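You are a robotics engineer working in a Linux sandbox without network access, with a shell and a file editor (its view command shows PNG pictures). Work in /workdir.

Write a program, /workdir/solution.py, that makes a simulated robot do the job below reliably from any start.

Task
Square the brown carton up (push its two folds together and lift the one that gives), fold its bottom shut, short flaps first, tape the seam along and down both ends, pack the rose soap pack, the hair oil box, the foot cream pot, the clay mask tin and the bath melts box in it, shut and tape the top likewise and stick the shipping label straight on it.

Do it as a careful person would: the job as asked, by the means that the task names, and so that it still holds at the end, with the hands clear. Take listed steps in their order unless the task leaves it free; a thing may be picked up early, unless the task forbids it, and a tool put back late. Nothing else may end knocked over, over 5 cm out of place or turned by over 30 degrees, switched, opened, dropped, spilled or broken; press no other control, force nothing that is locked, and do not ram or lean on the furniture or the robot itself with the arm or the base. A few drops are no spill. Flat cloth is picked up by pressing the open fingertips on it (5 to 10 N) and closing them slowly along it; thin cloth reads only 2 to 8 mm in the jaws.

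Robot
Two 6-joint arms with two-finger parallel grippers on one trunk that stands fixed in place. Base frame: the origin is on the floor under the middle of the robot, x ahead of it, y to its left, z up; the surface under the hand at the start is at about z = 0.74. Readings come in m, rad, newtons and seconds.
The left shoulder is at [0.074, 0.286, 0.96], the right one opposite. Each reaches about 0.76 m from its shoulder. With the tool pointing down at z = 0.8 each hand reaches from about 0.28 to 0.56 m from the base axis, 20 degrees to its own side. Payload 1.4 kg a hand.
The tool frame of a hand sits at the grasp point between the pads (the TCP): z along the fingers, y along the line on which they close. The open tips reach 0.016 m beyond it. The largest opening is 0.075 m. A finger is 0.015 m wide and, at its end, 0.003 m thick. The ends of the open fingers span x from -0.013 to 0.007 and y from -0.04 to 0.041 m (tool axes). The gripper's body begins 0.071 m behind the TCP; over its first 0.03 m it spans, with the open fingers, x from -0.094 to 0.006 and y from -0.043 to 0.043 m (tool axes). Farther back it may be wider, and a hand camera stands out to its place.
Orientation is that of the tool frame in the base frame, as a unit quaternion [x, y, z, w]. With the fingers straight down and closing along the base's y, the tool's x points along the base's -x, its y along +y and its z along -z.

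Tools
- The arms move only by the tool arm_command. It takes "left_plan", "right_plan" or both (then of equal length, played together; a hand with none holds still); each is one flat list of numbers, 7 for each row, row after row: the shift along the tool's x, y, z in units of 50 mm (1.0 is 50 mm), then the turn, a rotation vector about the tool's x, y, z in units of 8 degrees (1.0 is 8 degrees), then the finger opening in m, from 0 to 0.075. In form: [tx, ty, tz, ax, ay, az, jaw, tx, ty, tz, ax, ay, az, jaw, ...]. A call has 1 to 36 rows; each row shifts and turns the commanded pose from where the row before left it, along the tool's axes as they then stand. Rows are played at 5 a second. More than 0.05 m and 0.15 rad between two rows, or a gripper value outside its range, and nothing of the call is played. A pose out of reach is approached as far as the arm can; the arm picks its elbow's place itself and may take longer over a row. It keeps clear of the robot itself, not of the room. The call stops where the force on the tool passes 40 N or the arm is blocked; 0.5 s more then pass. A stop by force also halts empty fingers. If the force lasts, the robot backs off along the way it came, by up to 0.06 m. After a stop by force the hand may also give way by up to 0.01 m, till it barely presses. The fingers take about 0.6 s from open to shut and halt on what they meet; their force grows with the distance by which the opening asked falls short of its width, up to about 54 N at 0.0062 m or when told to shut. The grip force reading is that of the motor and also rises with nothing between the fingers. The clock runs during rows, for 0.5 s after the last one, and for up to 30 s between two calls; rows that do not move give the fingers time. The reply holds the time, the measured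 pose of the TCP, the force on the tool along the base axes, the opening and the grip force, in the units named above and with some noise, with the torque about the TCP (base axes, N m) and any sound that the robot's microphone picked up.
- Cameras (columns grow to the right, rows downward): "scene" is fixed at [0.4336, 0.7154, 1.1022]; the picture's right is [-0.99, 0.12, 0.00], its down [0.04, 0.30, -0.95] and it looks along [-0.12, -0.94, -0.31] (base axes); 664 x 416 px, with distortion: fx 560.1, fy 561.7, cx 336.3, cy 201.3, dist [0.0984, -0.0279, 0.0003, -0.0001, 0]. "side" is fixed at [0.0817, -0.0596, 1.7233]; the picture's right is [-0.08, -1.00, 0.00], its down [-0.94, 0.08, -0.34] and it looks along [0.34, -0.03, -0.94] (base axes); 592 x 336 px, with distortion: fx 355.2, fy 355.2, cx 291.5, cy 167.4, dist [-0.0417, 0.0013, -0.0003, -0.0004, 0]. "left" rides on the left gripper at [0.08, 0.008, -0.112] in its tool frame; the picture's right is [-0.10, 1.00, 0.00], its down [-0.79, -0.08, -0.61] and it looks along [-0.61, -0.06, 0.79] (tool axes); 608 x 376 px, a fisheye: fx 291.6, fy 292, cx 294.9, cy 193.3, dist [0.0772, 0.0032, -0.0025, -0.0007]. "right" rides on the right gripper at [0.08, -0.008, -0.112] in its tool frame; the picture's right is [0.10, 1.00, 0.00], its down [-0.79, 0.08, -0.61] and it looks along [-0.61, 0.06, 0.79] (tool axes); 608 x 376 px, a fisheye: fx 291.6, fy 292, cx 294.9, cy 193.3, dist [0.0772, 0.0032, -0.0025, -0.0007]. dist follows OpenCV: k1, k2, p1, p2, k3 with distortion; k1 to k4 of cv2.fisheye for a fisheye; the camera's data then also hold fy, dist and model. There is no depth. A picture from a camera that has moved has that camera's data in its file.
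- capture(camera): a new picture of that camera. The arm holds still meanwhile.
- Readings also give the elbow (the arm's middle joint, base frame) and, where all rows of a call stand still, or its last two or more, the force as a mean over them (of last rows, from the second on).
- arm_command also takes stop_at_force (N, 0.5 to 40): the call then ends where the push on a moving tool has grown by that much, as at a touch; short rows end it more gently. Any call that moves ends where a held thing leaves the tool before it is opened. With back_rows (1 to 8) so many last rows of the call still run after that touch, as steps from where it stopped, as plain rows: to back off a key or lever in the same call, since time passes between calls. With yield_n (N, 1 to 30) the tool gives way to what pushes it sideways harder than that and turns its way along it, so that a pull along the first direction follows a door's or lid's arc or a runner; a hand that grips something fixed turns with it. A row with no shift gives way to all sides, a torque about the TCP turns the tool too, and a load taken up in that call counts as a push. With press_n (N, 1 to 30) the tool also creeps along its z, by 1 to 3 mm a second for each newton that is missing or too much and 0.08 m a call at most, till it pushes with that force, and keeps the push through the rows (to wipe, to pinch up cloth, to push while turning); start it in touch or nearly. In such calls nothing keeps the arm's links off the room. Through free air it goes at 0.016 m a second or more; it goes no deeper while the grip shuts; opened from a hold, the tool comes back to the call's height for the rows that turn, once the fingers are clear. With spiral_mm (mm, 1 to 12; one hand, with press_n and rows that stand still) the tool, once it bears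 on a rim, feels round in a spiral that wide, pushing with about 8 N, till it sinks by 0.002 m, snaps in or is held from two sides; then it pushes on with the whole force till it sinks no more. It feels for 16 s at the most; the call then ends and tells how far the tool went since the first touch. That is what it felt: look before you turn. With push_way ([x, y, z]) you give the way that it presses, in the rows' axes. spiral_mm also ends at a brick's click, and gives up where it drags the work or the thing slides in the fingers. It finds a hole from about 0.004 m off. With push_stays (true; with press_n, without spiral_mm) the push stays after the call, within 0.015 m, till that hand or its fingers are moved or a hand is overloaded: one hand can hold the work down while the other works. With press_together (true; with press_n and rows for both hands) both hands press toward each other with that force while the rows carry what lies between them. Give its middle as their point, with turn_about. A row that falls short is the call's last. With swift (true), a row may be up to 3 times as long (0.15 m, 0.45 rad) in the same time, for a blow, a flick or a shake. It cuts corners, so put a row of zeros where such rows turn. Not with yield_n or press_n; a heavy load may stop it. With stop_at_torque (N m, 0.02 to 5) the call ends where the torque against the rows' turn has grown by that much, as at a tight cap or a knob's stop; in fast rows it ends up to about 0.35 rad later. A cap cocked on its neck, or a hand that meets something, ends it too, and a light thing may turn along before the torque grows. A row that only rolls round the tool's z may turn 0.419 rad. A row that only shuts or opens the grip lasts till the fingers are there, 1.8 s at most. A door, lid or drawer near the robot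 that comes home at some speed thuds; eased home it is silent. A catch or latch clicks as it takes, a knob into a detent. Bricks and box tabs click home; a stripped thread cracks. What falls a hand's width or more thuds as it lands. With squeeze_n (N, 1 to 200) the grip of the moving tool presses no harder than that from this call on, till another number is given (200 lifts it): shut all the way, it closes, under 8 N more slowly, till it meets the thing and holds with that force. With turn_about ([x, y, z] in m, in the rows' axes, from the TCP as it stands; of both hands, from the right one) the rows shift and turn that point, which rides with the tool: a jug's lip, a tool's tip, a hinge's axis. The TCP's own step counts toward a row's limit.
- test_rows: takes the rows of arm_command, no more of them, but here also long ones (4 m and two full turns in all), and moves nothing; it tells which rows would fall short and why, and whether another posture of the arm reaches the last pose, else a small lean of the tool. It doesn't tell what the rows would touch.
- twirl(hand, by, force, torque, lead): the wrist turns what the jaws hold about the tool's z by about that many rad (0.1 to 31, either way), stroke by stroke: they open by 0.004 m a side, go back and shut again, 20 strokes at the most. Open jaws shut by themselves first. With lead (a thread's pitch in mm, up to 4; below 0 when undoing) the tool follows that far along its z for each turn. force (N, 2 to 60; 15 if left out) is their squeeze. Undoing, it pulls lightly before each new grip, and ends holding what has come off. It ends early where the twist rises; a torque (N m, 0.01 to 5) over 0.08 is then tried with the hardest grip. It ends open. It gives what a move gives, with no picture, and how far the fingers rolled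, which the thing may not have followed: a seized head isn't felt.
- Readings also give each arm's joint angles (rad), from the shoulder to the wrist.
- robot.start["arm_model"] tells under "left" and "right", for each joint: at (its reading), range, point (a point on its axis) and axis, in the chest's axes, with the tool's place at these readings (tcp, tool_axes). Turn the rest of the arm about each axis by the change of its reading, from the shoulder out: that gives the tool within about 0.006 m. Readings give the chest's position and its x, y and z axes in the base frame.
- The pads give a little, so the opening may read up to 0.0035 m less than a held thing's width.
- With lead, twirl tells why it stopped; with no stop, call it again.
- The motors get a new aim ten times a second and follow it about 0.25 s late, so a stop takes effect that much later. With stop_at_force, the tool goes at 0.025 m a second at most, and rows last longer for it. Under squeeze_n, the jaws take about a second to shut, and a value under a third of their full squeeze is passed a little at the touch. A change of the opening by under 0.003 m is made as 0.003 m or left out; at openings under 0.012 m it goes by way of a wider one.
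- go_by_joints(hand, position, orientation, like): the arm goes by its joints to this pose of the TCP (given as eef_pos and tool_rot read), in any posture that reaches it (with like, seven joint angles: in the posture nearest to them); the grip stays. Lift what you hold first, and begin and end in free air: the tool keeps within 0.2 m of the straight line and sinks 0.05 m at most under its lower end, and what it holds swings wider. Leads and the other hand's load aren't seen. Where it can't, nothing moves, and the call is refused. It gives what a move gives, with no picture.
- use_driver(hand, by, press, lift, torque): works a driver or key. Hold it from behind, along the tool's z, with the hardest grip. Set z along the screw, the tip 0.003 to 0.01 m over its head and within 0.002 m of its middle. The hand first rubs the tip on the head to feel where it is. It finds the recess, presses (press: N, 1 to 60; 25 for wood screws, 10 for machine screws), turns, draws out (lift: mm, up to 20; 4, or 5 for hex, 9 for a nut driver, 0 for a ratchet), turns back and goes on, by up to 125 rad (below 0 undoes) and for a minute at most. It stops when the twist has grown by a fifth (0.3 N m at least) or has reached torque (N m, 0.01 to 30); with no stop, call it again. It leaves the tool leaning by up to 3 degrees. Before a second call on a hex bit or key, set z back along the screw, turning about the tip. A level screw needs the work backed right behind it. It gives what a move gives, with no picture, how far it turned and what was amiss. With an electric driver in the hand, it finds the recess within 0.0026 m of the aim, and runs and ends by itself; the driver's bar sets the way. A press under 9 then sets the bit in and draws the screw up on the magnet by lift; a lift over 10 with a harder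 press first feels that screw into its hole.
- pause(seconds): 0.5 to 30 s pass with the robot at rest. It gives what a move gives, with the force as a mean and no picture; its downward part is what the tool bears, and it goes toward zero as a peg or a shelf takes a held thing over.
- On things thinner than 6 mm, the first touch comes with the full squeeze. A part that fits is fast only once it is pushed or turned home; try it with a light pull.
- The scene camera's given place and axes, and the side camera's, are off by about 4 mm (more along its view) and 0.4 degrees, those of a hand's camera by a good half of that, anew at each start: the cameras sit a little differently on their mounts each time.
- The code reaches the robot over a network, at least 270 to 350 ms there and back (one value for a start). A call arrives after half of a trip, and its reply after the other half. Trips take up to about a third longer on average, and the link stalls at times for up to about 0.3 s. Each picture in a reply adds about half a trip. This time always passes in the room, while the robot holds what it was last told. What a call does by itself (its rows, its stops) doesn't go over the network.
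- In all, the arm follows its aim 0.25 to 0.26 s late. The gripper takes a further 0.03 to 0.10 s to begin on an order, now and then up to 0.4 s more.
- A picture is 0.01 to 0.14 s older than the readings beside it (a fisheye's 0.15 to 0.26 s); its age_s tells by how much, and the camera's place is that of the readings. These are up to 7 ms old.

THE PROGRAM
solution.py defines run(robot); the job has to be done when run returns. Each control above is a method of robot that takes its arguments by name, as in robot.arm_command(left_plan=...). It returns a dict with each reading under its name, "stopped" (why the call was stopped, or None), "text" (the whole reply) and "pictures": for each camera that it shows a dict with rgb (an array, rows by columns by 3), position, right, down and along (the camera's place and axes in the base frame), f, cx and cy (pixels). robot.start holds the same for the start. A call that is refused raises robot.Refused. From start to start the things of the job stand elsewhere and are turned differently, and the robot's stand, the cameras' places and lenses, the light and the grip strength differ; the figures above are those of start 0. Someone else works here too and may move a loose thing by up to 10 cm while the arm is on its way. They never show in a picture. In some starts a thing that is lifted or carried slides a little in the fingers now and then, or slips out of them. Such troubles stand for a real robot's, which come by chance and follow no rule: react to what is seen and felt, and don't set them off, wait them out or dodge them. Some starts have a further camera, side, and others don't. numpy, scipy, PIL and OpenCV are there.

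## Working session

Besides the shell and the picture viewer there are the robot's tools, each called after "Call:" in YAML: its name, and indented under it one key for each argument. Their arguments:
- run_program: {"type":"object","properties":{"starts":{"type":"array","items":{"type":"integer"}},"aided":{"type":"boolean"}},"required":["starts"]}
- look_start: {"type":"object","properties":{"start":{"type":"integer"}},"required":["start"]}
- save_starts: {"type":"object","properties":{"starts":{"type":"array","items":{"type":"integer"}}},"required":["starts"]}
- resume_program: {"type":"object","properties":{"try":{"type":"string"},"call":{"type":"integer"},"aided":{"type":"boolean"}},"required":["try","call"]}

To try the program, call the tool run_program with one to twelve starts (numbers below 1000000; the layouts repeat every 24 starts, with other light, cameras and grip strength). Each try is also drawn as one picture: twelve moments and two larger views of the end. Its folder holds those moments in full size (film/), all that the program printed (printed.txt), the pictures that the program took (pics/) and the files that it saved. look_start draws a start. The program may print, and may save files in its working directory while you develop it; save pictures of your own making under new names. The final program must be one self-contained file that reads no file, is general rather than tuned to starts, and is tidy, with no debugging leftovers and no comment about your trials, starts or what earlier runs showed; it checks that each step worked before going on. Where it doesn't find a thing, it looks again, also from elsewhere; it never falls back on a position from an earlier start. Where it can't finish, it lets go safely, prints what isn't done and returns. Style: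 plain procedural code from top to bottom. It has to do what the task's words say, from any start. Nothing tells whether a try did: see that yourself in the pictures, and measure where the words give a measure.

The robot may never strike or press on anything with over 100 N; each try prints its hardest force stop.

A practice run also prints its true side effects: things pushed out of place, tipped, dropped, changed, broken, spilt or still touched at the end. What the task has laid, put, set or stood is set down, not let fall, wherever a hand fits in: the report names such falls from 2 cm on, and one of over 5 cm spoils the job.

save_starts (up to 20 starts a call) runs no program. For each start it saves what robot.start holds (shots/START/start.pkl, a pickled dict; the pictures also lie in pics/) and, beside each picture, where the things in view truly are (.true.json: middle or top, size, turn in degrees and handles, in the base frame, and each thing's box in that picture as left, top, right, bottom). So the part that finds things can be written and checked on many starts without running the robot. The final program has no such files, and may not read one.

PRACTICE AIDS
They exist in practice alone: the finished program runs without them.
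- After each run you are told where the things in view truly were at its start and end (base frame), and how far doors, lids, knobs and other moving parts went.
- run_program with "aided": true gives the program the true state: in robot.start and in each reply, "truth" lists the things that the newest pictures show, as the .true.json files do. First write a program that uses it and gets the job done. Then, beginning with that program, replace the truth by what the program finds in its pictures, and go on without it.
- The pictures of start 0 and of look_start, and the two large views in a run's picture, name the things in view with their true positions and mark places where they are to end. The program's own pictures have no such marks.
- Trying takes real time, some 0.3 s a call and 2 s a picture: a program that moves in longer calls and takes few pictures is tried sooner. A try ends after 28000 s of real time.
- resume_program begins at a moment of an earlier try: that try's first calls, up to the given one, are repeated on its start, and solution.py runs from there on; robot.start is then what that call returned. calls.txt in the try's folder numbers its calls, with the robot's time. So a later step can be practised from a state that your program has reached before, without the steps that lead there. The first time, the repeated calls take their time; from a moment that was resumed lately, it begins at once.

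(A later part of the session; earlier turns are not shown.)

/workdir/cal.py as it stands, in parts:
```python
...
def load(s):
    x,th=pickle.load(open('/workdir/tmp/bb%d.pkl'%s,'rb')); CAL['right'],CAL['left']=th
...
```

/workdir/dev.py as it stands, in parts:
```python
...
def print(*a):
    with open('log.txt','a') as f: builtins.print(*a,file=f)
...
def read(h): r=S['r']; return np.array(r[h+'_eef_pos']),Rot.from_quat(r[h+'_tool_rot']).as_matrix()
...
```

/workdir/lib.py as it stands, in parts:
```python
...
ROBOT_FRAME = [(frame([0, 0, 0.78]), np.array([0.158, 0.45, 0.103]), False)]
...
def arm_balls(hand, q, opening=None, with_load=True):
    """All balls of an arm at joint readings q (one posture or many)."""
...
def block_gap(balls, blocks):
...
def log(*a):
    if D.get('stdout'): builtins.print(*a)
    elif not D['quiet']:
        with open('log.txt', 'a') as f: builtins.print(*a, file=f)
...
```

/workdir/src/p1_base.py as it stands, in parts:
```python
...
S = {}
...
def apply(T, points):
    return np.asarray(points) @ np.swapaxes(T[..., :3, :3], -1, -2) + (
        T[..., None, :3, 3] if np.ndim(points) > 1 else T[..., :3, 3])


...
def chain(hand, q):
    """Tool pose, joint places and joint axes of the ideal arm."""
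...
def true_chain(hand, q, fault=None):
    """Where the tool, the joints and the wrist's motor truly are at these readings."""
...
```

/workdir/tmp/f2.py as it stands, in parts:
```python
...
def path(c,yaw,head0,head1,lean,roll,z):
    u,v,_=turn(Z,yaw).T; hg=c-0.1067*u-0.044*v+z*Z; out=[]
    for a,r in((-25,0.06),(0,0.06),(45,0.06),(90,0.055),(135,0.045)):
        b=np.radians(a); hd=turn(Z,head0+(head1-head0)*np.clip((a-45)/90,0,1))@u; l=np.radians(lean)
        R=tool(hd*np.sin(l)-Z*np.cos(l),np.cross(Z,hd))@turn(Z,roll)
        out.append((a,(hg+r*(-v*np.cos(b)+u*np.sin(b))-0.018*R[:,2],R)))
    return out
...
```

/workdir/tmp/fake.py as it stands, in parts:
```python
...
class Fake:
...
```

```bash
cd /workdir; cat src/p3_motion.py; grep -n "meet the robot" runs/1[01]*/log.txt | sed 's/:.*\] / /' | sed 's/out of reach.*row [0-9]*: / /; s/; short.*//' | sort | uniq -c
```

```text
# -------------------------------------------------------------------- motion

def joints(hand):
    reading = S["reading"]
    T = frame(reading[hand + "_eef_pos"],
              Rotation.from_quat(reading[hand + "_tool_rot"]).as_matrix())
    return solve_arm(hand, T)[0]


def pose(hand):
    return true_chain(hand, joints(hand))[0]


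def pushing_point(hand, point, push):
    """Where a point of the tool frame truly is while it pushes, and the arm bends."""
    q = joints(hand)
    bent = np.radians(np.r_[0, S["fault"][hand][18:23]]) * STIFFNESS * giving(hand, q, push, point)
    return apply(true_chain(hand, q - bent)[0], point)


def width(hand):
    return S["reading"][hand + "_width"]


def force(hand):
    return np.array(S["reading"][hand + "_force"])


def holds_gun():
    return S["load"] is not None and S["load"][0] == "gun"


def rebase(hand):
    """Take the place where the arm stands as the place where it should be."""
    S["aim"][hand] = pose(hand)
    S["trim"][hand] = np.zeros(6)


def note(reply):
    S["reading"] = reply
    S["heard"] += [line for line in reply["text"].splitlines() if line.startswith("heard")]


def stand_still(hand):
    """Tell an arm to be just where it is, so that it is known what it has been told."""
    reading = S["reading"]
    S["sent"][hand] = chain(hand, joints(hand))[0]
    with contextlib.suppress(S["robot"].Refused):
        note(S["robot"].go_by_joints(hand=hand, position=reading[hand + "_eef_pos"],
                                     orientation=reading[hand + "_tool_rot"],
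                                     like=reading[hand + "_joint angles"]))


def after_stop(moving):
    """A stop makes both arms give up their aims. One that was at rest takes its own up again."""
    for hand in HANDS:
        stand_still(hand)
    for hand in HANDS:
        if hand not in moving and apart(S["aim"][hand], pose(hand))[0] > 0.005:
            goal, S["aim"][hand] = S["aim"][hand], pose(hand)
            move(**{hand: goal})


def false_alarm(why, hands):
    """A flap that slides in the fingers is not lost, a stretched arm misreads its force,
    and a row that falls a little short is good enough."""
    if not why:
        return max(map(float, re.findall(r"short by ([\d.]+) m", S["reading"]["text"])), default=1) < 0.013
    if "left the tool" in why:
        return S["load"] is None
    return "its limit" in why and any(solve_arm(hand, pose(hand))[1] < 0.025 for hand in hands)


def play(paths, persist=False, **options):
    """Run through joint readings, row by row. Tells whether all rows were played."""
    done, total, alarms = 0, len(next(iter(paths.values()))), 0
    while done < total:
        rows = {}
        for hand, path in paths.items():
            q = np.array(path[done:done + 35])
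            q += S["trim"][hand] + giving(hand, q, *S["weight"][hand])
            poses = list(chain(hand, np.clip(q, LOWEST + 0.005, HIGHEST - 0.005))[0])
            rows[hand + "_plan"] = []
            for T in poses:
                step = inverse(S["sent"][hand]) @ T
                shift = step[:3, 3] / 0.05
                spin = Rotation.from_matrix(step[:3, :3]).as_rotvec(degrees=True) / 8
                shift, spin = (v / max(1, np.linalg.norm(v) / 0.995) for v in (shift, spin))
                rows[hand + "_plan"] += [*shift.tolist(), *spin.tolist(), S["jaw"][hand]]
                S["sent"][hand] = S["sent"][hand] @ nudge(np.r_[shift * 0.05, spin * 8])
        note(S["robot"].arm_command(**rows, **options))
        why = S["reading"]["stopped"] or ""
        #D keep_move(paths, done)
        if not why and "out of reach" not in S["reading"]["text"]:
            done += len(poses)
            continue
        alarms += 1
        goes_on = false_alarm(why, paths) and alarms <= (3 if why else 10)
        row = int(re.search(r"row (\d+)", (why or S["reading"]["text"]) + " row 1")[1])
        done += max(1, min(len(poses) - 1, row - bool(why)))
        if not goes_on:
            for hand in paths:
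                rebase(hand)
        if why:
            after_stop(paths)
        else:
            for hand in paths:
                stand_still(hand)
        if not goes_on:
            if "left the tool" in why:
                raise Slipped("a thing has slipped from the fingers")
            if "its limit" in why and not persist:
                raise Failed("an arm is held up")
            return False
    return True


def move(left=None, right=None, step=0.025, **options):
    """Move one hand or both in straight lines through a pose or a list of poses."""
    ways = {hand: np.reshape(way, (-1, 4, 4))
            for hand, way in zip(HANDS, (left, right)) if way is not None}
    dense, starts = {hand: [] for hand in ways}, dict(S["aim"])
    for goals in zip(*ways.values()):
        sizes = np.array([apart(S["aim"][h], T) for h, T in zip(ways, goals)])
        rows = int((sizes / [step, min(6, step * 400)]).max()) + 1
        for hand, T in zip(ways, goals):
            dense[hand] += [blend(S["aim"][hand], T, (k + 1) / rows) for k in range(rows)]
            S["aim"][hand] = T
    paths = {}
    for hand, poses in dense.items():
        q, room = joints_for(hand, np.array(poses))
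        #D check_path(hand, q, room)
        if room.min() < -0.25:
            S["aim"].update(starts)
            raise Failed("a place is out of reach of the %s arm" % hand)
        paths[hand] = np.clip(q, LOWEST, HIGHEST)
    return play(paths, holds_gun(), **options)


def settle(*hands, within=0.0015):
    """In free air, trim the joints' aims until the hands are where they should be."""
    for _ in range(2):
        paths = {}
        for hand in hands:
            distance, angle = apart(pose(hand), S["aim"][hand])
            if distance > within or angle > 1.2:
                q = joints_for(hand, S["aim"][hand])[0]
                trim = S["trim"][hand] + 0.8 * (q - joints(hand))
                S["trim"][hand] = np.clip(trim, -0.04, 0.04)
                paths[hand] = [q, q]
        if paths:
            play(paths, persist=True)


def go(hand, way, **options):
    """Move in straight lines to a free place and arrive there exactly."""
    done = move(**{hand: way}, **options)
    if done:
        settle(hand)
    return done


def slide(hand, by, **options):
    return move(**{hand: shifted(S["aim"][hand], by)}, **options)


def touch(hand, point, R, spot=(0, 0), push=None):
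    """The pose that puts a spot of the fingers' end on a point, and makes it push."""
    T = tip_at(point, R, *spot)
    return T if push is None else loaded(hand, T, push, point)


def reaching(hand, point, R, spot=(0, 0), push=None):
    """As touch, but leaning about the line of the fingertips as far as the reach asks."""
    leans = np.arange(-40, 41)
    options = turn(R[:, 1], leans) @ R
    room = joints_for(hand, tip_at(point, options, *spot))[1]
    best = np.argmax(np.minimum(room, 0.1) - 0.001 * np.abs(leans))
    return touch(hand, point, options[best], spot, push)


def feel(hand, way, push=7):
    """Go along a way until something is touched. Tells whether it was."""
    return not slide(hand, way, step=0.005, stop_at_force=push)


def grip(hand, opening, squeeze=200):
    S["jaw"][hand] = opening
    note(S["robot"].arm_command(**{hand + "_plan": [0.0] * 6 + [opening]}, squeeze_n=squeeze))
    if S["reading"]["stopped"]:
        rebase(hand)
        after_stop([hand])


def carry(hand, balls=None, newtons=0.0, middle=Z):
    """Note what a hand holds: its balls, its weight and its middle in the tool frame."""
    S["held"][hand], S["weight"][hand] = balls, (newtons * Z, middle)


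def wait(seconds):
    note(S["robot"].pause(seconds=seconds))


def joint_line(hand, a, b):
    """Postures from a to b, close enough together to be rows."""
    steps = np.diff(chain(hand, np.linspace(a, b, 21))[0], axis=0)
    shift = np.linalg.norm(steps[:, :3, 3], axis=1).max()
    spin = np.linalg.norm(steps[:, :3, :3], axis=(1, 2)).max() / np.sqrt(2)
    rows = max(20 * shift / 0.035, 20 * spin / 0.135, np.abs(b - a).max() / 0.13)
    return np.linspace(a, b, int(rows) + 2)[1:]


def plan(hand, start, goal, opening, skip):
    """Corner postures of a free way, found by growing a tree from each end."""
    ends = np.array([start, goal])
    tight = clearance(hand, ends, opening, skip) - 0.003

    def free(a, b):
        q = joint_line(hand, a, b)
        needed = (tight + 0.04 * cdist(q, ends)).min(1)
        return (clearance(hand, q, opening, skip) > np.minimum(needed, 0.025)).all()

    def way_back(tree, k):
        return [] if k is None else [tree[k][0]] + way_back(tree, tree[k][1])

    def nearest(tree, q):
        return int(cdist([q], [node for node, _ in tree]).argmin())

    random = np.random.default_rng(0)
    trees = [[(start, None)], [(goal, None)]]
    way = [start, goal] if free(start, goal) else None
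    for k in range(1500):
        if way:
            break
        mine, theirs = trees[k % 2], trees[1 - k % 2]
        middle = start + (goal - start) * random.random() - [0, 0.15, 0.1, 0, 0, 0]
        sample = np.clip(random.normal(middle, 0.3 + k / 1500), LOWEST + 0.05, HIGHEST - 0.05)
        sample[2] = max(sample[2], 0.4)
        i = nearest(mine, sample)
        towards = sample - mine[i][0]
        q = mine[i][0] + towards * min(1, random.uniform(0.1, 0.8) / np.linalg.norm(towards))
        if free(mine[i][0], q):
            mine.append((q, i))
            j = nearest(theirs, q)
            if free(q, theirs[j][0]):
                way = way_back(mine, len(mine) - 1)[::-1] + way_back(theirs, j)
                way = way[::-1] if k % 2 else way
    if not way:
        raise Failed("no free way for the %s arm" % hand)
    corners = [0]
    while corners[-1] < len(way) - 1:
        i = corners[-1]
        corners.append(next(j for j in range(len(way) - 1, i, -1)
                            if j == i + 1 or free(way[i], way[j])))
    return [way[i] for i in corners]


def travel(hand, goal, opening=None, skip=(), exact=True):
    """Go round everything to a pose in free air."""
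    end, room = joints_for(hand, goal)
    if room < -0.1:
        raise Failed("a place is out of reach of the %s arm" % hand)
    widest = max(width(hand), S["jaw"][hand], opening or 0)
    if opening is not None:
        S["jaw"][hand] = opening
    for _ in range(3):
        start = joints_for(hand, S["aim"][hand])[0]
        corners = plan(hand, start, np.clip(end, LOWEST, HIGHEST), widest, skip)
        path = [q for a, b in zip(corners, corners[1:]) for q in (*joint_line(hand, a, b), b)]
        S["aim"][hand] = goal
        #D log("travel", hand, len(corners), "corners", len(path), "rows")
        if play({hand: path}, persist=True):
            if exact:
                settle(hand)
            return
        slide(hand, 0.02 * Z)
    raise Failed("the %s arm is held up on its way" % hand)


def park(hand):
    """Take a hand out of the way and out of the pictures."""
    T = frame([0.24, 0.42 * SIDE[hand], 1.03], pointing([0.3, 0.1 * SIDE[hand], -1], -X))
    if apart(S["aim"][hand], T)[0] > 0.02:
        travel(hand, T, exact=False)


def begin(robot):
    S.clear()
    S.update(robot=robot, reading=robot.start, heard=[], things={}, room=[], places={},
             sent={}, aim={}, trim={}, mount={}, fixed={}, white={}, load=None, shape=None,
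             fault=dict.fromkeys(robot.start["pictures"], np.zeros(6)),
             jaw=dict.fromkeys(HANDS, OPEN), held=dict.fromkeys(HANDS),
             weight=dict.fromkeys(HANDS, (0 * Z, Z)))
    S["fault"].update(left=USUAL_FAULT, right=USUAL_FAULT)
    for hand in HANDS:
        rebase(hand)
        S["sent"][hand] = chain(hand, joints(hand))[0]
        S["mount"][hand] = inverse(pose(hand)) @ given_frame(robot.start["pictures"][hand])


      6 runs/102_start21/log.txt right hand  the arm would meet the robot's body
      1 runs/109_start28/log.txt left hand  the arm would meet the robot's body
      5 runs/109_start37/log.txt left hand  the arm would meet the robot's body
      8 runs/109_start41/log.txt left hand  the arm would meet the robot's body
      5 runs/110_start37/log.txt left hand  the arm would meet the robot's body
     58 runs/110_start63/log.txt left hand  the arm would meet the robot's body
```

```bash
cd /workdir; cat src/dev.py | sed -n 1,85p | cut -c1-250; ls runs/110_start63; sed -n 495,498p runs/110_start63/calls.txt | cut -c1-400
```

```text
# ---- development aids
import builtins, pickle, os, time, json
np.set_printoptions(precision=3, suppress=True, linewidth=200)
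D = dict(n=0, pics=[], truth={}, quiet=False)
def log(*a):
    if D.get('stdout'): builtins.print(*a)
    elif not D['quiet']:
        with open('log.txt', 'a') as f: builtins.print(*a, file=f)
def show(tag=''):
    log('[%d] %s t=%.0f' % (D['n'], tag, S['reading']['t']), *['| %s %d %d %d F %d %d %d w%.1f' % (h[0], *np.round(pose(h)[:3, 3] * 1000), *np.round(force(h)), width(h) * 1000) for h in HANDS])
def keep_pic(pic):
    pic['n'] = D['n']; pic['truth'] = dict(D['truth']); pic['tag'] = '%d %s' % (D['n'], pic['name'])
    D['pics'].append({k: v for k, v in pic.items() if k not in ('tone', 'free')})
def keep_move(paths, done):
    for h, p in paths.items(): D.setdefault('moves', []).append((D['n'], h, np.array(p[:done + 35]), S['trim'][h].copy(), joints(h), S['weight'][h], D.get('want')))
def check_path(hand, q, room):
    if room.min() < 0: log('   UNREACHABLE', hand, np.round(np.degrees(q[room.argmin()])), '%.2f' % room.min())
    g = ball_gap(arm_balls(hand, q[-1:]), arm_balls(OTHER[hand], joints_for(OTHER[hand], S['aim'][OTHER[hand]])[0])).min()
    if g < 0.005: log('   CLOSE arms %.3f' % g)
class Proxy:
    def __init__(s, r): s.r = r; s.start = r.start; s.Refused = r.Refused; s.take(r.start)
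    def take(s, r):
        if 'truth' in r:
            if D.get('tn') != D['n'] - 1: D['truth'] = {}
            D['truth'] = {**D['truth'], **{t['name']: t for t in r['truth']}}; D['tn'] = D['n']; D.setdefault('seen', {}).update(D['truth'])
    def __getattr__(s, name):
        def f(**kw):
            r = getattr(s.r, name)(**kw); D['n'] += 1
            if name == 'capture': s.take(r)
            if r.get('stopped'): log('   [%d] STOPPED' % D['n'], 'touch' if 'as was asked' in r['stopped'] else r['stopped'][:100])
            h = [l[:260] for l in r.get('text', '').splitlines() if name != 'capture' and not l.startswith(('t:', 'left_', 'right_', 'chest', 'stops so', 'stopped')) and 'joints allow' not in l and not l.startswith('hardest press') and not l.startswi
            if h: log('   [%d]' % D['n'], *h)
            return r
        return f
def save_pics():
    pickle.dump((D['pics'], plain()), open('pics.pkl', 'wb')); pickle.dump(D.get('moves'), open('moves.pkl', 'wb'))
def mark(name, words=''):
    if words: D['k'] = int(name) + 1
    elif 'k' in D: name += str(D['k'])
    log('== %s at call %d t=%.0f %s' % (name, D['n'], S['reading']['t'], words))
    pickle.dump((plain(), {k: v for k, v in D.items() if k not in ('pics', 'moves')}), open('mark_%s.pkl' % name, 'wb'))
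def restore(robot, folder, name):
    s, d = pickle.load(open('%s/mark_%s.pkl' % (folder, name), 'rb')); S.clear(); S.update(s); D.update(d); S['robot'] = Proxy(robot); S.setdefault('load', None); S.setdefault('room', []); S.setdefault('weight', dict.fromkeys(HANDS, (0 * Z, Z))); S['
def start_no():
    return int(os.getcwd().split('start')[-1].split('_')[0])
def shear_now(T):
    for k in('right','left','back'):
        if 'brown carton %s wall'%k in T: a=T['brown carton %s wall'%k]['now']; return 180-a if k=='back' else a
    return 0
def compare(v):
    T=D['truth']; c=T.get('brown carton'); out=''
    if c:
        p=np.array(c['centre'])
        if S['shape'] is standing: p=p+(0.07675*turn(Z,c['yaw']+shear_now(T))[:,0] if not S['lower'][0] else -0.07675*turn(Z,v[2]+180-shear_now(T))[:,0])
        out='err %d %d yaw %.1f' % (*np.round((v[:2]-p[:2])*1000), wrap(v[2]-c['yaw'],180))
    return out+' sh %d'%shear_now(T)+angles(T)
def angles(T):
    return ''.join(' %s%s=%d'%(k[13],k[13:].split()[1][0].upper(),t['now']) for k,t in sorted(T.items()) if 'flap' in k and abs(t['now'])>2 and abs(t['now']-90)>1.5)
def tru(cam='scene'):
    S['robot'].capture(camera=cam); T=D['truth']; c=T.get('brown carton',{})
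    log('     true',c.get('centre'),c.get('yaw'),'tilt',c.get('tilt'),'sh %d'%shear_now(T)+angles(T))
    return T
def plain(): return {k: getattr(v, '__name__', v) for k, v in S.items() if k != 'robot'}
def compare_thing(name,v):
    t=D['truth'].get({'gun':'teal tape gun','label':'shipping label'}.get(name,name))
    return 'err %d %d yaw %.1f'%(*np.round((v[:2]-t['centre'][:2])*1000),wrap(v[2]-t['yaw'],90)) if t else ''
def gun_truth():
    T=tru(); g=T.get('teal tape gun'); G=pose('right')@inverse(S['gun grip'])
    log('     true stz',*np.round(1000*roller_place()).astype(int))
def inspect_ends():
    with contextlib.suppress(Failed): inspect_ends2()
def inspect_ends2():
    u,v=axes(); z=hinge_height()-0.02
    travel('left',frame(at(-0.15,0,z+0.07),pointing(0.8*u-0.6*Z,-u)),0.075,exact=False); snap('left'); park('left')
    def view(a,b,c): return [frame(at(0.11+a,-b,z+0.06),pointing(-c*u+0.5*v-0.75*Z,u-v))]
    travel('right',view(*choose('right',view,grid([0.06,0.03,0],[0.03,0.08],[0.4,0.2,0]))[0])[0],0.075,exact=False); snap('right'); park('right')
def good_truth(name):
    t=D['truth'].get(name)
    return t and (np.round(1000*apply(inverse(flat(*S['places']['carton'][:3],TABLE)),t['centre'])),round(wrap(t['yaw']-S['places']['carton'][2],180)),t.get('tilt'))

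def label_truth():
    t=D['truth'].get('shipping label'); log('     label',t and {k:v for k,v in t.items() if k not in('name','box')})
def wall_truth():
    S['robot'].capture(camera='scene'); T=D['truth']; C=inverse(flat(*S['places']['carton'][:3]))
    log('     true', *[(k[13:18], *[int(x) for x in np.round(1000*apply(C,T[k]['centre']))[:2]]) for k in ('brown carton left wall','brown carton right wall','brown carton back wall','brown carton') if k in T][:2], angles(T))
calls.txt
film
film.png
log.txt
mark_0.pkl
mark_1.pkl
mark_2.pkl
mark_3.pkl
mark_4.pkl
mark_5.pkl
mark_6.pkl
mark_7.pkl
mark_crack2.pkl
mark_end5.pkl
mark_ready5.pkl
moves.pkl
pics
pics.pkl
printed.txt
solution.py
495 942.9 s arm_command
496 944.1 s go_by_joints
497 945.2 s arm_command
498 946.2 s go_by_joints
```

```bash
cd /workdir; cat > tmp/t2.py <<'EOF'
import sys; sys.path.insert(0,'/workdir')
from off import *
import re
for run in ('109_start28','109_start37','109_start41','110_start37','110_start63','102_start21'):
    P,s=pickle.load(open('runs/%s/pics.pkl'%run,'rb')); S.clear(); S.update(s); S['robot']=Fake(1)
    M=pickle.load(open('runs/%s/moves.pkl'%run,'rb'))
    ev=[(int(m[1]),m[2],m[3]) for m in re.finditer(r"\[(\d+)\] (left|right) hand out of reach.*meet the robot's body; short by ([\d.]+)",open('runs/%s/log.txt'%run).read())]
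    last=None
    for n,h,sh in ev:
        m=[x for x in M if x[0]==n and x[1]==h][0]; q=m[4]
        if last is not None and np.abs(q-last).max()<0.06: continue
        last=q
        T,places=chain(h,q)[0],true_chain(h,q)[1]
        B=arm_balls(h,q,0.075,False); g=np.array([block_gap(b[None],ROBOT_FRAME) for b in B]); k=g.argmin()
        print(run,n,h[0],sh,'tcp',T[:3,3].round(3),'z',T[:3,2].round(2),'cam',apply(T,[0.085,0,-0.119]).round(3),'back',apply(T,[-0.09,0,-0.08]).round(3),'q',np.degrees(q).round(),'ball',k,len(B),B[k].round(3),'%.3f'%g[k])
EOF
python3 tmp/t2.py; sed -n 60,150p src/p1_base.py
```

```text
109_start28 538 l 0.008 tcp [0.22  0.176 0.936] z [ 0.36 -0.36 -0.86] cam [0.121 0.265 0.995] back [0.25  0.154 1.05 ] q [ 35. -35. 141.  44.  85.  -5.] ball 82 104 [0.066 0.285 0.963 0.047] 0.033
109_start37 49 l 0.017 tcp [0.229 0.233 0.954] z [ 0.46 -0.21 -0.86] cam [0.113 0.299 1.013] back [0.257 0.206 1.068] q [ 24. -41. 139.  51.  90.  -9.] ball 82 104 [0.083 0.295 0.959 0.047] 0.029
109_start37 51 l 0.011 tcp [0.221 0.219 0.963] z [ 0.46 -0.24 -0.85] cam [0.107 0.29  1.021] back [0.246 0.193 1.078] q [ 29. -42. 138.  53.  91.  -6.] ball 82 104 [0.082 0.293 0.959 0.047] 0.029
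109_start37 55 l 0.005 tcp [0.214 0.209 0.967] z [ 0.46 -0.27 -0.85] cam [0.103 0.287 1.023] back [0.237 0.184 1.082] q [ 33. -43. 138.  54.  91.  -5.] ball 82 104 [0.082 0.292 0.959 0.047] 0.029
109_start41 49 l 0.006 tcp [0.231 0.235 0.96 ] z [ 0.47 -0.21 -0.85] cam [0.111 0.297 1.018] back [0.259 0.213 1.075] q [ 21. -42. 138.  52.  89.  -7.] ball 82 104 [0.091 0.292 0.96  0.047] 0.030
109_start41 53 l 0.023 tcp [0.222 0.222 0.969] z [ 0.47 -0.25 -0.85] cam [0.105 0.291 1.025] back [0.248 0.201 1.084] q [ 26. -43. 137.  54.  89.  -6.] ball 82 104 [0.09  0.291 0.96  0.047] 0.030
109_start41 56 l 0.005 tcp [0.211 0.212 0.974] z [ 0.46 -0.28 -0.84] cam [0.099 0.288 1.029] back [0.237 0.191 1.089] q [ 31. -44. 136.  55.  89.  -4.] ball 82 104 [0.089 0.289 0.96  0.047] 0.030
109_start41 440 l 0.007 tcp [ 0.241 -0.109  0.881] z [ 0.76 -0.47 -0.44] cam [0.153 0.008 0.873] back [ 0.176 -0.135  0.979] q [ 82.  23. 124. -20. 134. -11.] ball 81 104 [0.165 0.019 0.87  0.022] -0.015
110_start37 625 l 0.005 tcp [0.241 0.068 0.773] z [-0.4  -0.28 -0.87] cam [0.353 0.139 0.835] back [0.206 0.05  0.887] q [  44.   26.  125.   35.   61. -107.] ball 54 104 [0.181 0.095 0.863 0.014] 0.009
110_start63 487 l 0.015 tcp [0.219 0.143 0.827] z [ 0.06 -0.06 -1.  ] cam [0.202 0.234 0.94 ] back [0.225 0.058 0.912] q [ 51.   4. 137.  34.  91. -32.] ball 39 104 [0.177 0.153 0.877 0.014] 0.005
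110_start63 512 l 0.009 tcp [0.215 0.145 0.837] z [ 0.05 -0.04 -1.  ] cam [0.2   0.235 0.952] back [0.221 0.059 0.921] q [ 52.   3. 136.  38.  91. -32.] ball 55 104 [0.175 0.135 0.888 0.015] 0.002
102_start21 370 r 0.025 tcp [0.188 0.086 1.02 ] z [ 0.9   0.38 -0.2 ] cam [ 0.1   -0.029  1.001] back [0.094 0.132 1.08 ] q [ 95.  11. 117.  -3. 159. -27.] ball 82 104 [ 0.054 -0.283  0.96   0.047] 0.030
    p = np.asarray(p, float)
    T = np.zeros(np.broadcast_shapes(p.shape[:-1], R.shape[:-2]) + (4, 4))
    T[..., :3, :3], T[..., :3, 3], T[..., 3, 3] = R, p, 1
    return T


def flat(x, y, yaw, z=0.0):
    """A level frame."""
    return frame(np.stack(np.broadcast_arrays(x, y, z), -1), turn(Z, yaw))


def heading(T):
    return np.degrees(np.arctan2(T[1, 0], T[0, 0]))


def nudge(six):
    """A frame from a shift and a rotation vector in degrees."""
    return frame(six[:3], Rotation.from_rotvec(np.radians(six[3:])).as_matrix())


def inverse(T):
    return np.linalg.inv(T)


def apply(T, points):
    return np.asarray(points) @ np.swapaxes(T[..., :3, :3], -1, -2) + (
        T[..., None, :3, 3] if np.ndim(points) > 1 else T[..., :3, 3])


def shifted(T, by):
    return frame(by) @ T


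def turned(T, point, axis, degrees):
    return frame(point, turn(axis, degrees)) @ frame(-np.asarray(point)) @ T


def apart(A, B):
    """Distance and angle between two poses."""
    angle = Rotation.from_matrix(A[:3, :3].T @ B[:3, :3]).magnitude()
    return np.linalg.norm(A[:3, 3] - B[:3, 3]), np.degrees(angle)


def blend(A, B, t):
    v = Rotation.from_matrix(A[:3, :3].T @ B[:3, :3]).as_rotvec()
    R = A[:3, :3] @ Rotation.from_rotvec(v * t).as_matrix()
    return frame(A[:3, 3] + (B[:3, 3] - A[:3, 3]) * t, R)


def pointing(z, x):
    """Tool axes with the fingers along z and the camera on the side of x."""
    z = unit(z)
    x = unit(x - z * np.dot(x, z))
    return np.c_[x, np.cross(z, x), z]


def tip_at(point, R, x=0.0, y=0.0):
    """The pose that puts the spot (x, y) of the fingers' end on a point."""
    return frame(point - R @ [x, y, 0.016], R)


def grid(*values):
    return np.array(list(itertools.product(*values)), float)


# ---------------------------------------------------------------- kinematics

LINKS = np.array([[0, 0, 0], [0.02, 0, 0], [0, 0, 0.264], [0.245, 0, 0.06],
                  [0.074, 0, 0], [0, 0, 0]])
LOWEST = np.array([-2.583, -1.536, 0.035, -1.536, 0.035, -2.059])
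HIGHEST = np.array([3.019, 2.059, 3.054, 1.536, 3.107, 2.059])
STIFFNESS = np.array([250, 280, 200, 16, 14.5, 8])
FLANGE = frame([0.1663, 0, -0.044], turn(Y, 90))


def arm_base(hand):
    return np.array([0.06, 0.3 * SIDE[hand], 0.96])


def chain(hand, q):
    """Tool pose, joint places and joint axes of the ideal arm."""
    side = SIDE[hand]
    angles = np.degrees(q) - [0, 0, 90, 0, 90, 0]
    p = arm_base(hand) + np.zeros(angles.shape[:-1] + (3,))
    R = turn(Z, 0 * angles[..., 0])
    places, axes = [], []
    for k, axis in enumerate((-side * Z, Y, Y, Y, side * Z, -side * X)):
        p = p + R @ LINKS[k]
        places.append(p)
        axes.append(R @ axis)
        R = R @ turn(axis, angles[..., k])
```

```bash
cd /workdir; f(){ grep -v "^travel\|roll \|calibrate\|true \|held\|choose" runs/$1/log.txt | awk "/^== $2 /{p=1} /^== $3 /{p=0} p" | cut -c1-170; echo; }; f 110_start65 11 12; f 110_start37 11 12; f 110_start49 0 1;  f 110_start51 11 12; f 110_start62 7 9; f 110_start28 10 11
```

```text
== 11 at call 663 t=1243 pack the clay mask tin
pack bath melts box [28 32] 0.016 None
   seen bath melts box [  0.52    0.093 197.503] edges 0.43 err -23 -5 yaw 1.5
   seen bath melts box [  0.544   0.106 106.5  ] 0.48 err 1 8 yaw 0.5
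   seen bath melts box [ 0.564  0.107 17.356] 0.41 err 21 9 yaw 1.4
TROUBLE [667] the bath melts box has been moved to a tight place
   seen [  0.401  -0.254 -55.854  90.68   -4.12  -38.226 -17.414 -38.294] 0.85 err 0 -1 yaw 0.1 sh 89 bT=-4 lT=-38 rT=-36
pack bath melts box [28 32] 0.018 ('shift_good', 'left', array([  0.44 ,   0.094, 180.   ]))
   seen bath melts box [  0.552   0.101 196.295] edges 0.35 err 9 3 yaw 0.3
   seen bath melts box [ 0.542  0.098 16.89 ] 0.55 err -1 0 yaw 0.9
   seen bath melts box [  0.543   0.096 196.169] edges 0.70 err 0 -2 yaw 0.2
   [690] STOPPED touch
   off [ 6. -2.  3.]
pack bath melts box [28 32] 0.025 None
   seen bath melts box [  0.444   0.096 177.894] edges 0.44 err 0 11 yaw -0.1
   seen bath melts box [ 0.479  0.092 71.379] 0.40 err 35 7 yaw -16.6
   seen bath melts box [ 0.479  0.092 71.355] 0.40 err 35 7 yaw -16.6
TROUBLE [700] the bath melts box has been moved to a tight place
   seen [  0.401  -0.254 -55.801  90.656  -3.995 -38.235 -18.15  -38.343] 0.86 err 0 -1 yaw 0.2 sh 89 bT=-4 lT=-38 rT=-36
pack bath melts box [28 32] 0.018 ('shift_good', 'left', array([0.44 , 0.094, 0.   ]))
   seen bath melts box [  0.48    0.091 247.682] edges 0.13 err 36 6 yaw -20.3
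   seen bath melts box [ 0.444  0.085 -0.943] 0.60 err 0 0 yaw 1.1
TROUBLE [708] the bath melts box has been moved to a tight place
   seen [  0.401  -0.254 -55.795  90.571  -3.885 -38.13  -17.503 -38.293] 0.86 err 0 -1 yaw 0.2 sh 89 bT=-4 lT=-38 rT=-36
pack bath melts box [28 32] 0.015 None
   seen bath melts box [  0.444   0.084 177.668] edges 0.76 err 0 -1 yaw -0.3
   seen [  0.401  -0.254 -55.745  90.832  -3.862 -35.7   -20.491 -37.71 ] 0.72 err 0 0 yaw 0.3 sh 89 bT=-4 fT=-18 lT=-38 rT=-36
   [737] STOPPED touch
   off [ 2. -1. -2.]
     good (array([ 58., -27.,  25.]), -4, 0)

== 11 at call 785 t=1439 pack the clay mask tin
pack bath melts box [28 32] 0.013 None
   seen bath melts box [  0.322  -0.019 332.205] edges 0.23 err -11 66 yaw -0.8
   seen bath melts box [ 0.308 -0.06  35.499] 0.22 err -25 25 yaw -27.5
   seen bath melts box [  0.331  -0.084 152.524] 0.71 err -2 1 yaw -0.5
TROUBLE [789] the bath melts box has been moved to a tight place
   seen [  0.432  -0.23  -65.02   91.528  -3.438 -35.733 -17.867 -39.104] 0.87 err -1 -5 yaw -0.0 sh 88 bT=-3 rT=-34
pack bath melts box [28 32] 0.010 ('shift_good', 'left', array([  0.26 ,  -0.024, 270.   ]))
   seen bath melts box [  0.332  -0.084 332.652] edges 0.72 err -1 1 yaw -0.3
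   [808] STOPPED touch
   off [-0. -4.  1.]
pack bath melts box [28 32] 0.029 None
   seen bath melts box [  0.256  -0.037 247.619] edges 0.64 err -3 1 yaw -0.4
   seen [  0.432  -0.229 -64.696  91.922  -3.75  -36.326 -19.571 -32.196] 0.77 err -1 -3 yaw 0.3 sh 88 bT=-3 fT=-16 lT=-33 rT=-34
   [839] STOPPED touch
   off [-1.  1. -1.]
     good (array([ 55., -27.,  25.]), -3, 0)

== 0 at call 57 t=171 find the things
gather bath melts box 0.005 shift_good ('right', array([ 0.5  ,  0.106, 30.   ]))
   seen bath melts box [ 0.73  -0.13  57.638] edges 0.71 err 4 5 yaw -0.4
TROUBLE [61] the bath melts box has been moved to a tight place
gather bath melts box 0.004 shift_good ('right', array([ 0.478,  0.194, 90.   ]))
   seen bath melts box [ 0.729 -0.13  57.615] edges 0.67 err 3 5 yaw -0.4
   [79] STOPPED touch
   off [ 1.  3. -3.]

== 11 at call 595 t=1078 pack the clay mask tin
pack bath melts box [28 32] 0.012 ('shift_good', 'left', array([  0.492,   0.032, 180.   ]))
   seen bath melts box [  0.546   0.044 135.473] edges 0.80 err 2 2 yaw 1.5
   [613] STOPPED touch
   off [0. 0. 1.]
pack bath melts box [28 32] 0.023 None
   seen bath melts box [  0.491   0.025 192.099] edges 0.13 err -19 82 yaw 1.1
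   seen bath melts box [ 0.489 -0.005  4.745] 0.15 err -21 52 yaw -6.3
   seen bath melts box [  0.51   -0.058 190.475] 0.48 err 0 -1 yaw -0.5
TROUBLE [623] the bath melts box has been moved to a tight place
   seen [  0.415  -0.187 -63.309  90.388  -4.806 -32.527 -18.246 -34.956] 0.86 err 2 -1 yaw -0.3 sh 89 bT=-4 fT=-17 rT=-35
pack bath melts box [28 32] 0.016 ('drag_good', 'left', array([  0.566,  -0.081, 190.475]))
   seen bath melts box [  0.51   -0.054 189.623] edges 0.72 err 0 3 yaw -1.4
[635] dragged t=1162 | l 529 -59 785 F -1 0 2 w0.0 | r 248 -427 1030 F 2 -1 0 w75.0
   seen bath melts box [  0.567  -0.079 183.622] edges 0.78 err 3 1 yaw -1.4
pack bath melts box [28 32] 0.017 ('shift_good', 'left', array([  0.404,   0.076, 180.   ]))
   seen bath melts box [  0.564  -0.079 184.698] edges 0.80 err 0 1 yaw -0.3
   [654] STOPPED touch
   off [ 2. -3. -1.]
pack bath melts box [28 32] 0.031 None
   seen bath melts box [  0.406   0.074 189.603] edges 0.79 err 0 -1 yaw 0.6
   seen [  0.416  -0.188 -63.661  90.316  -5.759 -34.58  -20.67  -35.731] 0.86 err 2 -3 yaw -0.7 sh 89 bT=-4 fT=-17 lT=-34 rT=-35
   off [-0.  0. -5.]
     good (array([ 55., -23.,  25.]), -7, 0)

== 7 at call 479 t=880 open its top
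pack rose soap pack [24 28] 0.018 ('shift_good', 'left', array([ 0.29 ,  0.124, 60.   ]))
   seen rose soap pack [ 0.295  0.115 -5.779] edges 0.77 err 1 0 yaw 0.2
   seen rose soap pack [ 0.295  0.118 -7.341] edges 0.32 err 52 -6 yaw -3.3
   seen rose soap pack [  0.252   0.123 175.956] 0.40 err 9 -1 yaw -0.0
   seen rose soap pack [  0.243   0.123 176.357] 0.62 err 0 -1 yaw 0.4
TROUBLE [495] the rose soap pack has been moved to a tight place
   seen [  0.41   -0.257 -59.433  92.31   -3.853  82.363 -18.008 -36.921] 0.78 err 1 -2 yaw -0.4 sh 89 bT=-4 lT=-38 rT=-36
pack rose soap pack [-12  40] 0.011 None
   seen rose soap pack [ 0.244  0.124 -4.641] edges 0.77 err 1 0 yaw -0.6
   seen [  0.41   -0.257 -59.273  91.902  -1.43   80.838 -19.201 -36.981] 0.69 err 1 -2 yaw -0.3 sh 89 bT=-4 fT=-15 lT=-38 rT=-36
   [525] STOPPED touch
   [528] STOPPED touch
   off [11. -7. 13.]
     good (array([61., 14., 21.]), 28, 0)
== 8 at call 533 t=965 pack the rose soap pack
pack hair oil box [20 20] 0.014 ('shift_good', 'left', array([  0.356,   0.146, 210.   ]))
   seen hair oil box [ 0.396  0.196 90.964] edges 0.85 err 0 -1 yaw -0.0
   [549] STOPPED touch
   off [-1.  4. -2.]
pack hair oil box [20 20] 0.034 None
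   seen hair oil box [  0.354   0.148 209.447] edges 0.71 err 0 1 yaw 0.4
   seen [  0.405  -0.265 -61.54   93.98   -1.219  79.809 -17.134 -38.097] 0.14 err 50 1 yaw -29.5 sh 89 bT=-4 fT=-15 lT=-37 rT=-36
   searched [  0.383  -0.297 -33.148  90.541  -3.795  80.275 -17.906 -36.932] 0.70 err 2 -4 yaw -1.1 sh 89 bT=-4 fT=-15 lT=-37 rT=-36
   UNREACHABLE right [  23.  -15.  131.   45.  100. -120.] -0.10
   UNREACHABLE right [   3.   20.  117.   56.   69. -144.] -0.53
TROUBLE [573] a place is out of reach of the right arm
   [578] STOPPED touch
   off [1. 1. 0.]
   seen [  0.383  -0.298 -32.157  90.     -3.16  -36.836 -17.511 -37.225] 0.75 err 1 -4 yaw -0.2 sh 89 bT=-4 fT=-15 lT=-37 rT=-36
   seen [  0.385  -0.294 -32.39   90.003  -5.829 -38.297 -16.066 -37.018] 0.76 err 3 0 yaw -0.4 sh 89 bT=-4 fT=-15 lT=-37
   seen [  0.412  -0.241 -58.395  90.675  -4.465 -36.484 -16.406 -37.56 ] 0.82 err 2 -3 yaw -0.4 sh 89 bT=-4 fT=-15 lT=-37
pack hair oil box [20 24] 0.034 None
   seen hair oil box [  0.356   0.149 210.077] edges 0.74 err 1 1 yaw 0.1
   seen [  0.411  -0.243 -58.363  90.602  -4.056 -36.245 -15.715 -38.166] 0.82 err 1 -4 yaw -0.4 sh 89 bT=-4 fT=-15 lT=-37 rT=-36
   [622] STOPPED touch
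   off [ 1.  1. -4.]
     good (array([-44.,  35.,  24.]), 1, 0)

== 10 at call 626 t=1160 pack the foot cream pot
pack clay mask tin [ 0 12] 0.004 None
   seen clay mask tin [  0.543  -0.077 330.   ] edges 0.54 err 0 0 yaw 23.0
TROUBLE [630] the clay mask tin has been moved to a tight place
   seen [  0.417  -0.252 -60.942  91.545  -2.683 -36.205 -15.242 -39.236] 0.81 err 1 -3 yaw -0.9 sh 89 bT=-4 fT=-19 lT=-40 rT=-35
pack clay mask tin [ 0 12] 0.004 ('shift_good', 'right', array([  0.408,   0.068, 300.   ]))
   seen clay mask tin [  0.544  -0.078 330.   ] edges 0.70 err 1 -1 yaw 23.0
   [649] STOPPED touch
   off [ 5.  5. -1.]
pack clay mask tin [ 0 12] 0.024 None
   seen clay mask tin [  0.416   0.074 300.   ] edges 0.64 err 1 0 yaw 22.0
   seen [  0.417  -0.253 -60.513  91.081  -3.715 -36.2   -20.823 -38.793] 0.82 err 0 -2 yaw -0.5 sh 89 bT=-4 fT=-19 lT=-40 rT=-35
   off [ 1.  0. -7.]
     good (array([ -4., -22.,  17.]), 29, 0)
```

```bash
cd /workdir; f(){ grep -v "^travel\|roll \|calibrate\|held\|choose" runs/$1/log.txt | awk "/^== $2 /{p=1} /^== $3 /{p=0} p" | cut -c1-170; echo; }; f 110_start37 1 2; cat src/p9a_square.py | sed -n 1,168p
```

```text
== 1 at call 98 t=255 bring the goods within reach
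   seen [  0.324  -0.257 -89.963] 0.75 err -1 -2 yaw 0.0 sh 2
   [108] STOPPED touch
   13 N gap 3.4
   16 N gap 4.6
   19 N gap 6.7
   22 N gap 22.0
   25 N gap 24.6
   28 N gap 26.9
   31 N gap 28.9
   seen [  0.331  -0.248 -89.231] 0.44 err 5 0 yaw 1.8 sh 6
   searched [  0.331  -0.248 -89.231] 0.44 err 5 0 yaw 1.8 sh 6
   seen [  0.329  -0.248 -89.123] 0.44 err 3 0 yaw 1.9 sh 6
   searched [  0.329  -0.248 -89.123] 0.44 err 3 0 yaw 1.9 sh 6
   seen [  0.329  -0.248 -89.275] 0.40 err 3 0 yaw 1.7 sh 6
   searched [  0.329  -0.248 -89.344] 0.40 err 3 0 yaw 1.7 sh 6
TROUBLE [144] the carton is not seen
     true [0.326, -0.248, 0.742] -91.0 tilt 0 sh 6
   seen [  0.333  -0.248 -88.579] 0.41 err 7 0 yaw 2.4 sh 6
   searched [  0.333  -0.248 -88.589] 0.42 err 7 0 yaw 2.4 sh 6
   seen [  0.329  -0.248 -88.427] 0.39 err 3 0 yaw 2.6 sh 6
   searched [  0.33   -0.248 -88.377] 0.39 err 4 0 yaw 2.6 sh 6
   seen [  0.329  -0.248 -88.558] 0.35 err 3 0 yaw 2.4 sh 6
   searched [  0.329  -0.248 -88.659] 0.36 err 3 0 yaw 2.3 sh 6
TROUBLE [164] the carton is not seen
     true [0.326, -0.248, 0.742] -91.0 tilt 0 sh 6
   seen [  0.333  -0.247 -88.529] 0.42 err 7 1 yaw 2.5 sh 6
   searched [  0.333  -0.247 -88.529] 0.42 err 7 1 yaw 2.5 sh 6
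   seen [  0.33   -0.247 -89.05 ] 0.39 err 4 1 yaw 2.0 sh 6
   searched [  0.33   -0.247 -89.05 ] 0.39 err 4 1 yaw 2.0 sh 6
   seen [  0.329  -0.247 -89.074] 0.37 err 3 1 yaw 1.9 sh 6
   searched [  0.329  -0.247 -89.045] 0.37 err 3 1 yaw 2.0 sh 6
TROUBLE [184] the carton is not seen
     true [0.326, -0.248, 0.742] -91.0 tilt 0 sh 6
   seen [  0.333  -0.247 -87.952] 0.42 err 7 1 yaw 3.0 sh 6
   searched [  0.333  -0.247 -87.952] 0.42 err 7 1 yaw 3.0 sh 6
   seen [  0.33   -0.248 -88.46 ] 0.36 err 4 0 yaw 2.5 sh 6
   searched [  0.33   -0.248 -88.46 ] 0.36 err 4 0 yaw 2.5 sh 6
   seen [  0.329  -0.247 -89.035] 0.37 err 3 1 yaw 2.0 sh 6
   searched [  0.33   -0.264 -89.849] 0.41 err 4 -16 yaw 1.2 sh 6
   [208] STOPPED touch
   13 N gap 8.2
   16 N gap 14.3
   19 N gap 18.3
   22 N gap 20.0
   25 N gap 23.2
   28 N gap 24.4
   31 N gap 25.9
   seen [  0.333  -0.251 -89.333] 0.52 err 6 -1 yaw 1.7 sh 5
   [237] STOPPED touch
   13 N gap 13.3
   seen [  0.323  -0.248 -91.29   17.987] 0.79 err -2 -2 yaw -0.3 sh 17
== crack2 at call 254 t=538 
   seen [  0.323  -0.247 -91.133  17.753] 0.68 err -2 -1 yaw -0.1 sh 17
[265] 99 t=557 | l 286 -124 753 F 1 3 2 w0.0 | r 323 -338 890 F -4 -4 3 w0.0
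     true [0.325, -0.239, 0.743] -87.0 tilt 1 sh 97
[267] pressed t=559 | l 286 -124 752 F 1 3 1 w0.0 | r 322 -336 892 F 0 -4 8 w0.0
     true [0.325, -0.239, 0.743] -87.0 tilt 1 sh 98
[269] left off t=562 | l 290 -82 873 F 0 -1 -1 w0.0 | r 322 -330 887 F 0 -2 5 w0.0
     true [0.325, -0.239, 0.742] -87.0 tilt 0 sh 101
[272] deep t=570 | l 245 418 1029 F 1 1 0 w0.0 | r 323 -253 849 F -2 -2 1 w0.0
     true [0.327, -0.234, 0.742] -87.0 tilt 0 sh 133
   seen [  0.326  -0.235 -87.107  90.872] 0.78 err -2 -2 yaw -0.1 sh 90

# ------------------------------------------------------- squaring the carton up

def leaning(lean, out):
    """Tool axes that point down, lean toward the carton's left end and reach outward."""
    v = axes()[1]
    return turn(v, lean) @ pointing(sin(out) * v - cos(out) * Z, -v)


def fold_stop(out, t, lean, s=-0.113, z=0.0, push=None):
    """The shut left fingers on the table at the left fold."""
    return touch("left", at(s, t, z), leaning(-lean, out), (0.007, 0.003), push)


def fold_lifter(roll, out, t, s, z, push=None):
    """The shut right fingers with a corner of their end at the right fold."""
    return touch("right", at(s, t, z), leaning(20, out) @ turn(Z, roll), (0.007, 0.003), push)


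def choose_stop(leans):
    def stop_poses(*how):
        return [fold_stop(*how, -0.115, 0.01), fold_stop(*how, -0.128, 0.04), fold_stop(*how, -0.135, 0.1)]

    return choose("left", stop_poses, grid([15, 0, 30, -15, 45], [-0.02, 0.02, -0.045, 0.04], leans),
                  0, ("carton", "table", "arm"), 0.012)[0]


def choose_lifter():
    def lifter_poses(*how):
        return [fold_lifter(*how, s, z) for s, z in ((0.262, 0.01), (0.26, 0.08), (0.18, 0.13))]

    return choose("right", lifter_poses, grid([0, 35], [20, 35, 5], [-0.01, -0.035, 0.02]),
                  0, ("carton", "table", "arm"), 0.008)


def make_way_for_lifter():
    """Slide the tape gun aside if it lies too close to the right fold."""
    place, best, goal = S["places"]["gun"], choose_lifter()[1], None
    for nearer, right in grid([0, 0.04], [0.025, 0.045]):
        remember("gun", swung(place, 0, nearer, -right))
        if best < 0.003 and ease("right", handle_grip(S["places"]["gun"], False), 0.04, ("gun", "table")) > 0:
            score = choose_lifter()[1]
            if score > best + 0.003:
                best, goal = score, S["places"]["gun"]
    remember("gun", place)
    if goal is not None:
        shift_gun(goal)


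def crack_open(level):
    """Push the folds together and lift the right one. Tells whether the carton gave."""
    how = {}

    def hovers():
        how.update(left=choose_stop([34, 30, 24]), right=choose_lifter()[0])
        return {"left": fold_stop(*how["left"], z=0.09),
                "right": fold_lifter(*how["right"], 0.262, 0.09)}

    approach(hovers, 0.0)
    L, R, u = how["left"], how["right"], axes()[0]
    move(fold_stop(*L, z=0.006), fold_lifter(*R, 0.263, 0.009))
    settle(*HANDS, within=0.001)
    feel("left", -0.012 * Z)
    move(fold_stop(*L, push=-3 * Z), fold_lifter(*R, 0.26, level), step=0.005)
    settle("right", within=0.0007)
    move(right=fold_lifter(*R, 0.254, level), step=0.005)
    settle("right", within=0.0007)

    def pushed(height, newtons):
        reach = np.sqrt(0.36 ** 2 - height ** 2)
        along = (reach * u + height * Z) / 0.36
        return (fold_stop(*L, push=0.7 * max(newtons - 4, 0) * u - (3 + 0.2 * newtons) * Z),
                fold_lifter(*R, reach - 0.109, height + level, -newtons * along))

    def gap():
        return np.linalg.norm(apply(pose("left"), 0.016 * Z) - apply(pose("right"), 0.016 * Z))

    move(*zip(pushed(0, 0), pushed(0.002, 4), pushed(0.02, 6)), step=0.005)
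    move(*pushed(0.08, 7), step=0.015)
    before = gap()
    for newtons in range(13, 32, 3):
        move(*pushed(0.08, newtons), step=0.005)
        gave = gap() < before - 0.001 * newtons
        #D log("   %d N gap %.1f" % (newtons, 1000 * (before - gap())))
        if gave:
            break
    if gave:
        arc = [fold_lifter(*R, 0.103 + 0.15 * cos(shear), 0.003 + 0.15 * sin(shear), -push * u)
               for shear, push in ((45, 5), (62, 3), (50, 0), (25, 0))]
        move([fold_stop(*L, push=-3 * Z)] * len(arc), arc, step=0.015)
    else:
        move(*zip(pushed(0.08, 5), pushed(0.005, 3)), step=0.015)
    move([fold_stop(*L, -0.118, 0.005), fold_stop(*L, -0.12, 0.09)],
         [fold_lifter(*R, 0.262, 0.06), fold_lifter(*R, 0.262, 0.13)])
    return gave


def on_corner(roll, out, t, shear, gap=0.0, push=0, down=0, lean=None):
    """The shut right fingers with their side on the upper right corner of the lying carton."""
    roll = np.interp(shear, [30, 60], [roll, 0])
    lean = lean or np.interp(shear, [20, 60, 100, 107, 134], [15, -10, -23, -36, -40])
    R = leaning(lean, out) @ turn(Z, roll)
    corner = at(0.108 + 0.1535 * cos(shear) + gap, t, 0.004 + 0.1535 * sin(shear))
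    T = frame(corner - R @ [0.007 * sin(roll), 0.01, -0.012], R)
    return loaded("right", T, -push * axes()[0] - down * Z, corner)


def lean_over():
    """Lean the opened carton well past square, so that it springs back to square."""
    how = {}

    def corner_poses(*way):
        first = S["places"]["carton"][3]
        return [on_corner(*way, first, 0.012), *[on_corner(*way, shear) for shear in (45, 60, 107, 135)]]

    def hovers():
        how["left"] = choose_stop([36, 32])
        how["right"] = choose("right", corner_poses, grid([0, 35], [15, 30, 0], [-0.005, -0.03, 0.02]),
                              0, ("carton", "arm"), 0.008)[0]
        return {"right": shifted(on_corner(*how["right"], S["places"]["carton"][3], 0.012), 0.06 * Z)}

    approach(hovers, 0.0)
    L, R, first = how["left"], how["right"], S["places"]["carton"][3]
    travel("left", fold_stop(*L, -0.122, 0.06), 0.0, exact=False)
    go("left", fold_stop(*L, -0.117, 0.006))
    feel("left", -0.012 * Z)
    move(right=[on_corner(*R, first, 0.012), on_corner(*R, first, 0.003)])
    arc = [on_corner(*R, shear, -0.007, push, down) for shear, push, down in
           ((first, 1, 0), (30, 2, 0), (45, 3, 0), (60, 3, 1), (75, 3, 2), (88, 3, 2), (99, 3, 3))
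           if shear >= min(first, 80)]
    move([fold_stop(*L, -0.112, push=-3 * Z)] * len(arc), arc, step=0.015)
    #D show("99"); tru()
    move(right=[on_corner(*R, 99, -0.007, 3, down, -36) for down in (4, 11)], step=0.008)
    #D show("pressed"); tru()
    move(left=[fold_stop(*L, -0.126, 0.006), fold_stop(*L, -0.135, 0.05), fold_stop(*L, -0.16, 0.12)],
         step=0.015)
    #D show("left off"); tru()
    expect(lying, *S["places"]["carton"][:3], 100)
    park("left")
    move(right=[on_corner(*R, shear, -0.007, push, down) for shear, push, down in
                ((107, 2, 9), (120, 1, 7), (133, 0, 5))], step=0.012)
    #D show("deep"); tru()
    wait(15)
    move(right=[on_corner(*R, 120), on_corner(*R, 107), shifted(on_corner(*R, 90, 0.01, lean=-30), 0.02 * Z),
                shifted(on_corner(*R, 85, 0.01), 0.1 * Z)], step=0.015)
    expect(lying, *S["places"]["carton"][:3], 88)
    look_at("left", at(-0.03, -0.05, 0.08), 0.22)
    see_carton(*HANDS, scan=[(3, range(2, 112, 5))])


def square_up():
    if S["shape"] is flat_carton:
        make_way_for_lifter()
    for level in (0.0092, 0.0104, 0.0082, 0.0096, 0.011, 0.0088):
        if S["shape"] is flat_carton and crack_open(level):
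            expect(lying, *at(-0.005, 0, 0)[:2], S["places"]["carton"][2], 20)
            see_carton(*HANDS, scan=[(3, range(2, 40, 3))])
            if S["places"]["carton"][3] < 10:
                expect(flat_carton, *S["places"]["carton"][:3])
    if S["shape"] is flat_carton:
        raise Failed("the carton does not open")
    #D mark("crack")
    for enough in (78, 72, 68):
        lean_over()
        if S["places"]["carton"][3] > enough:
            return
    raise Failed("the carton does not stay square")
```

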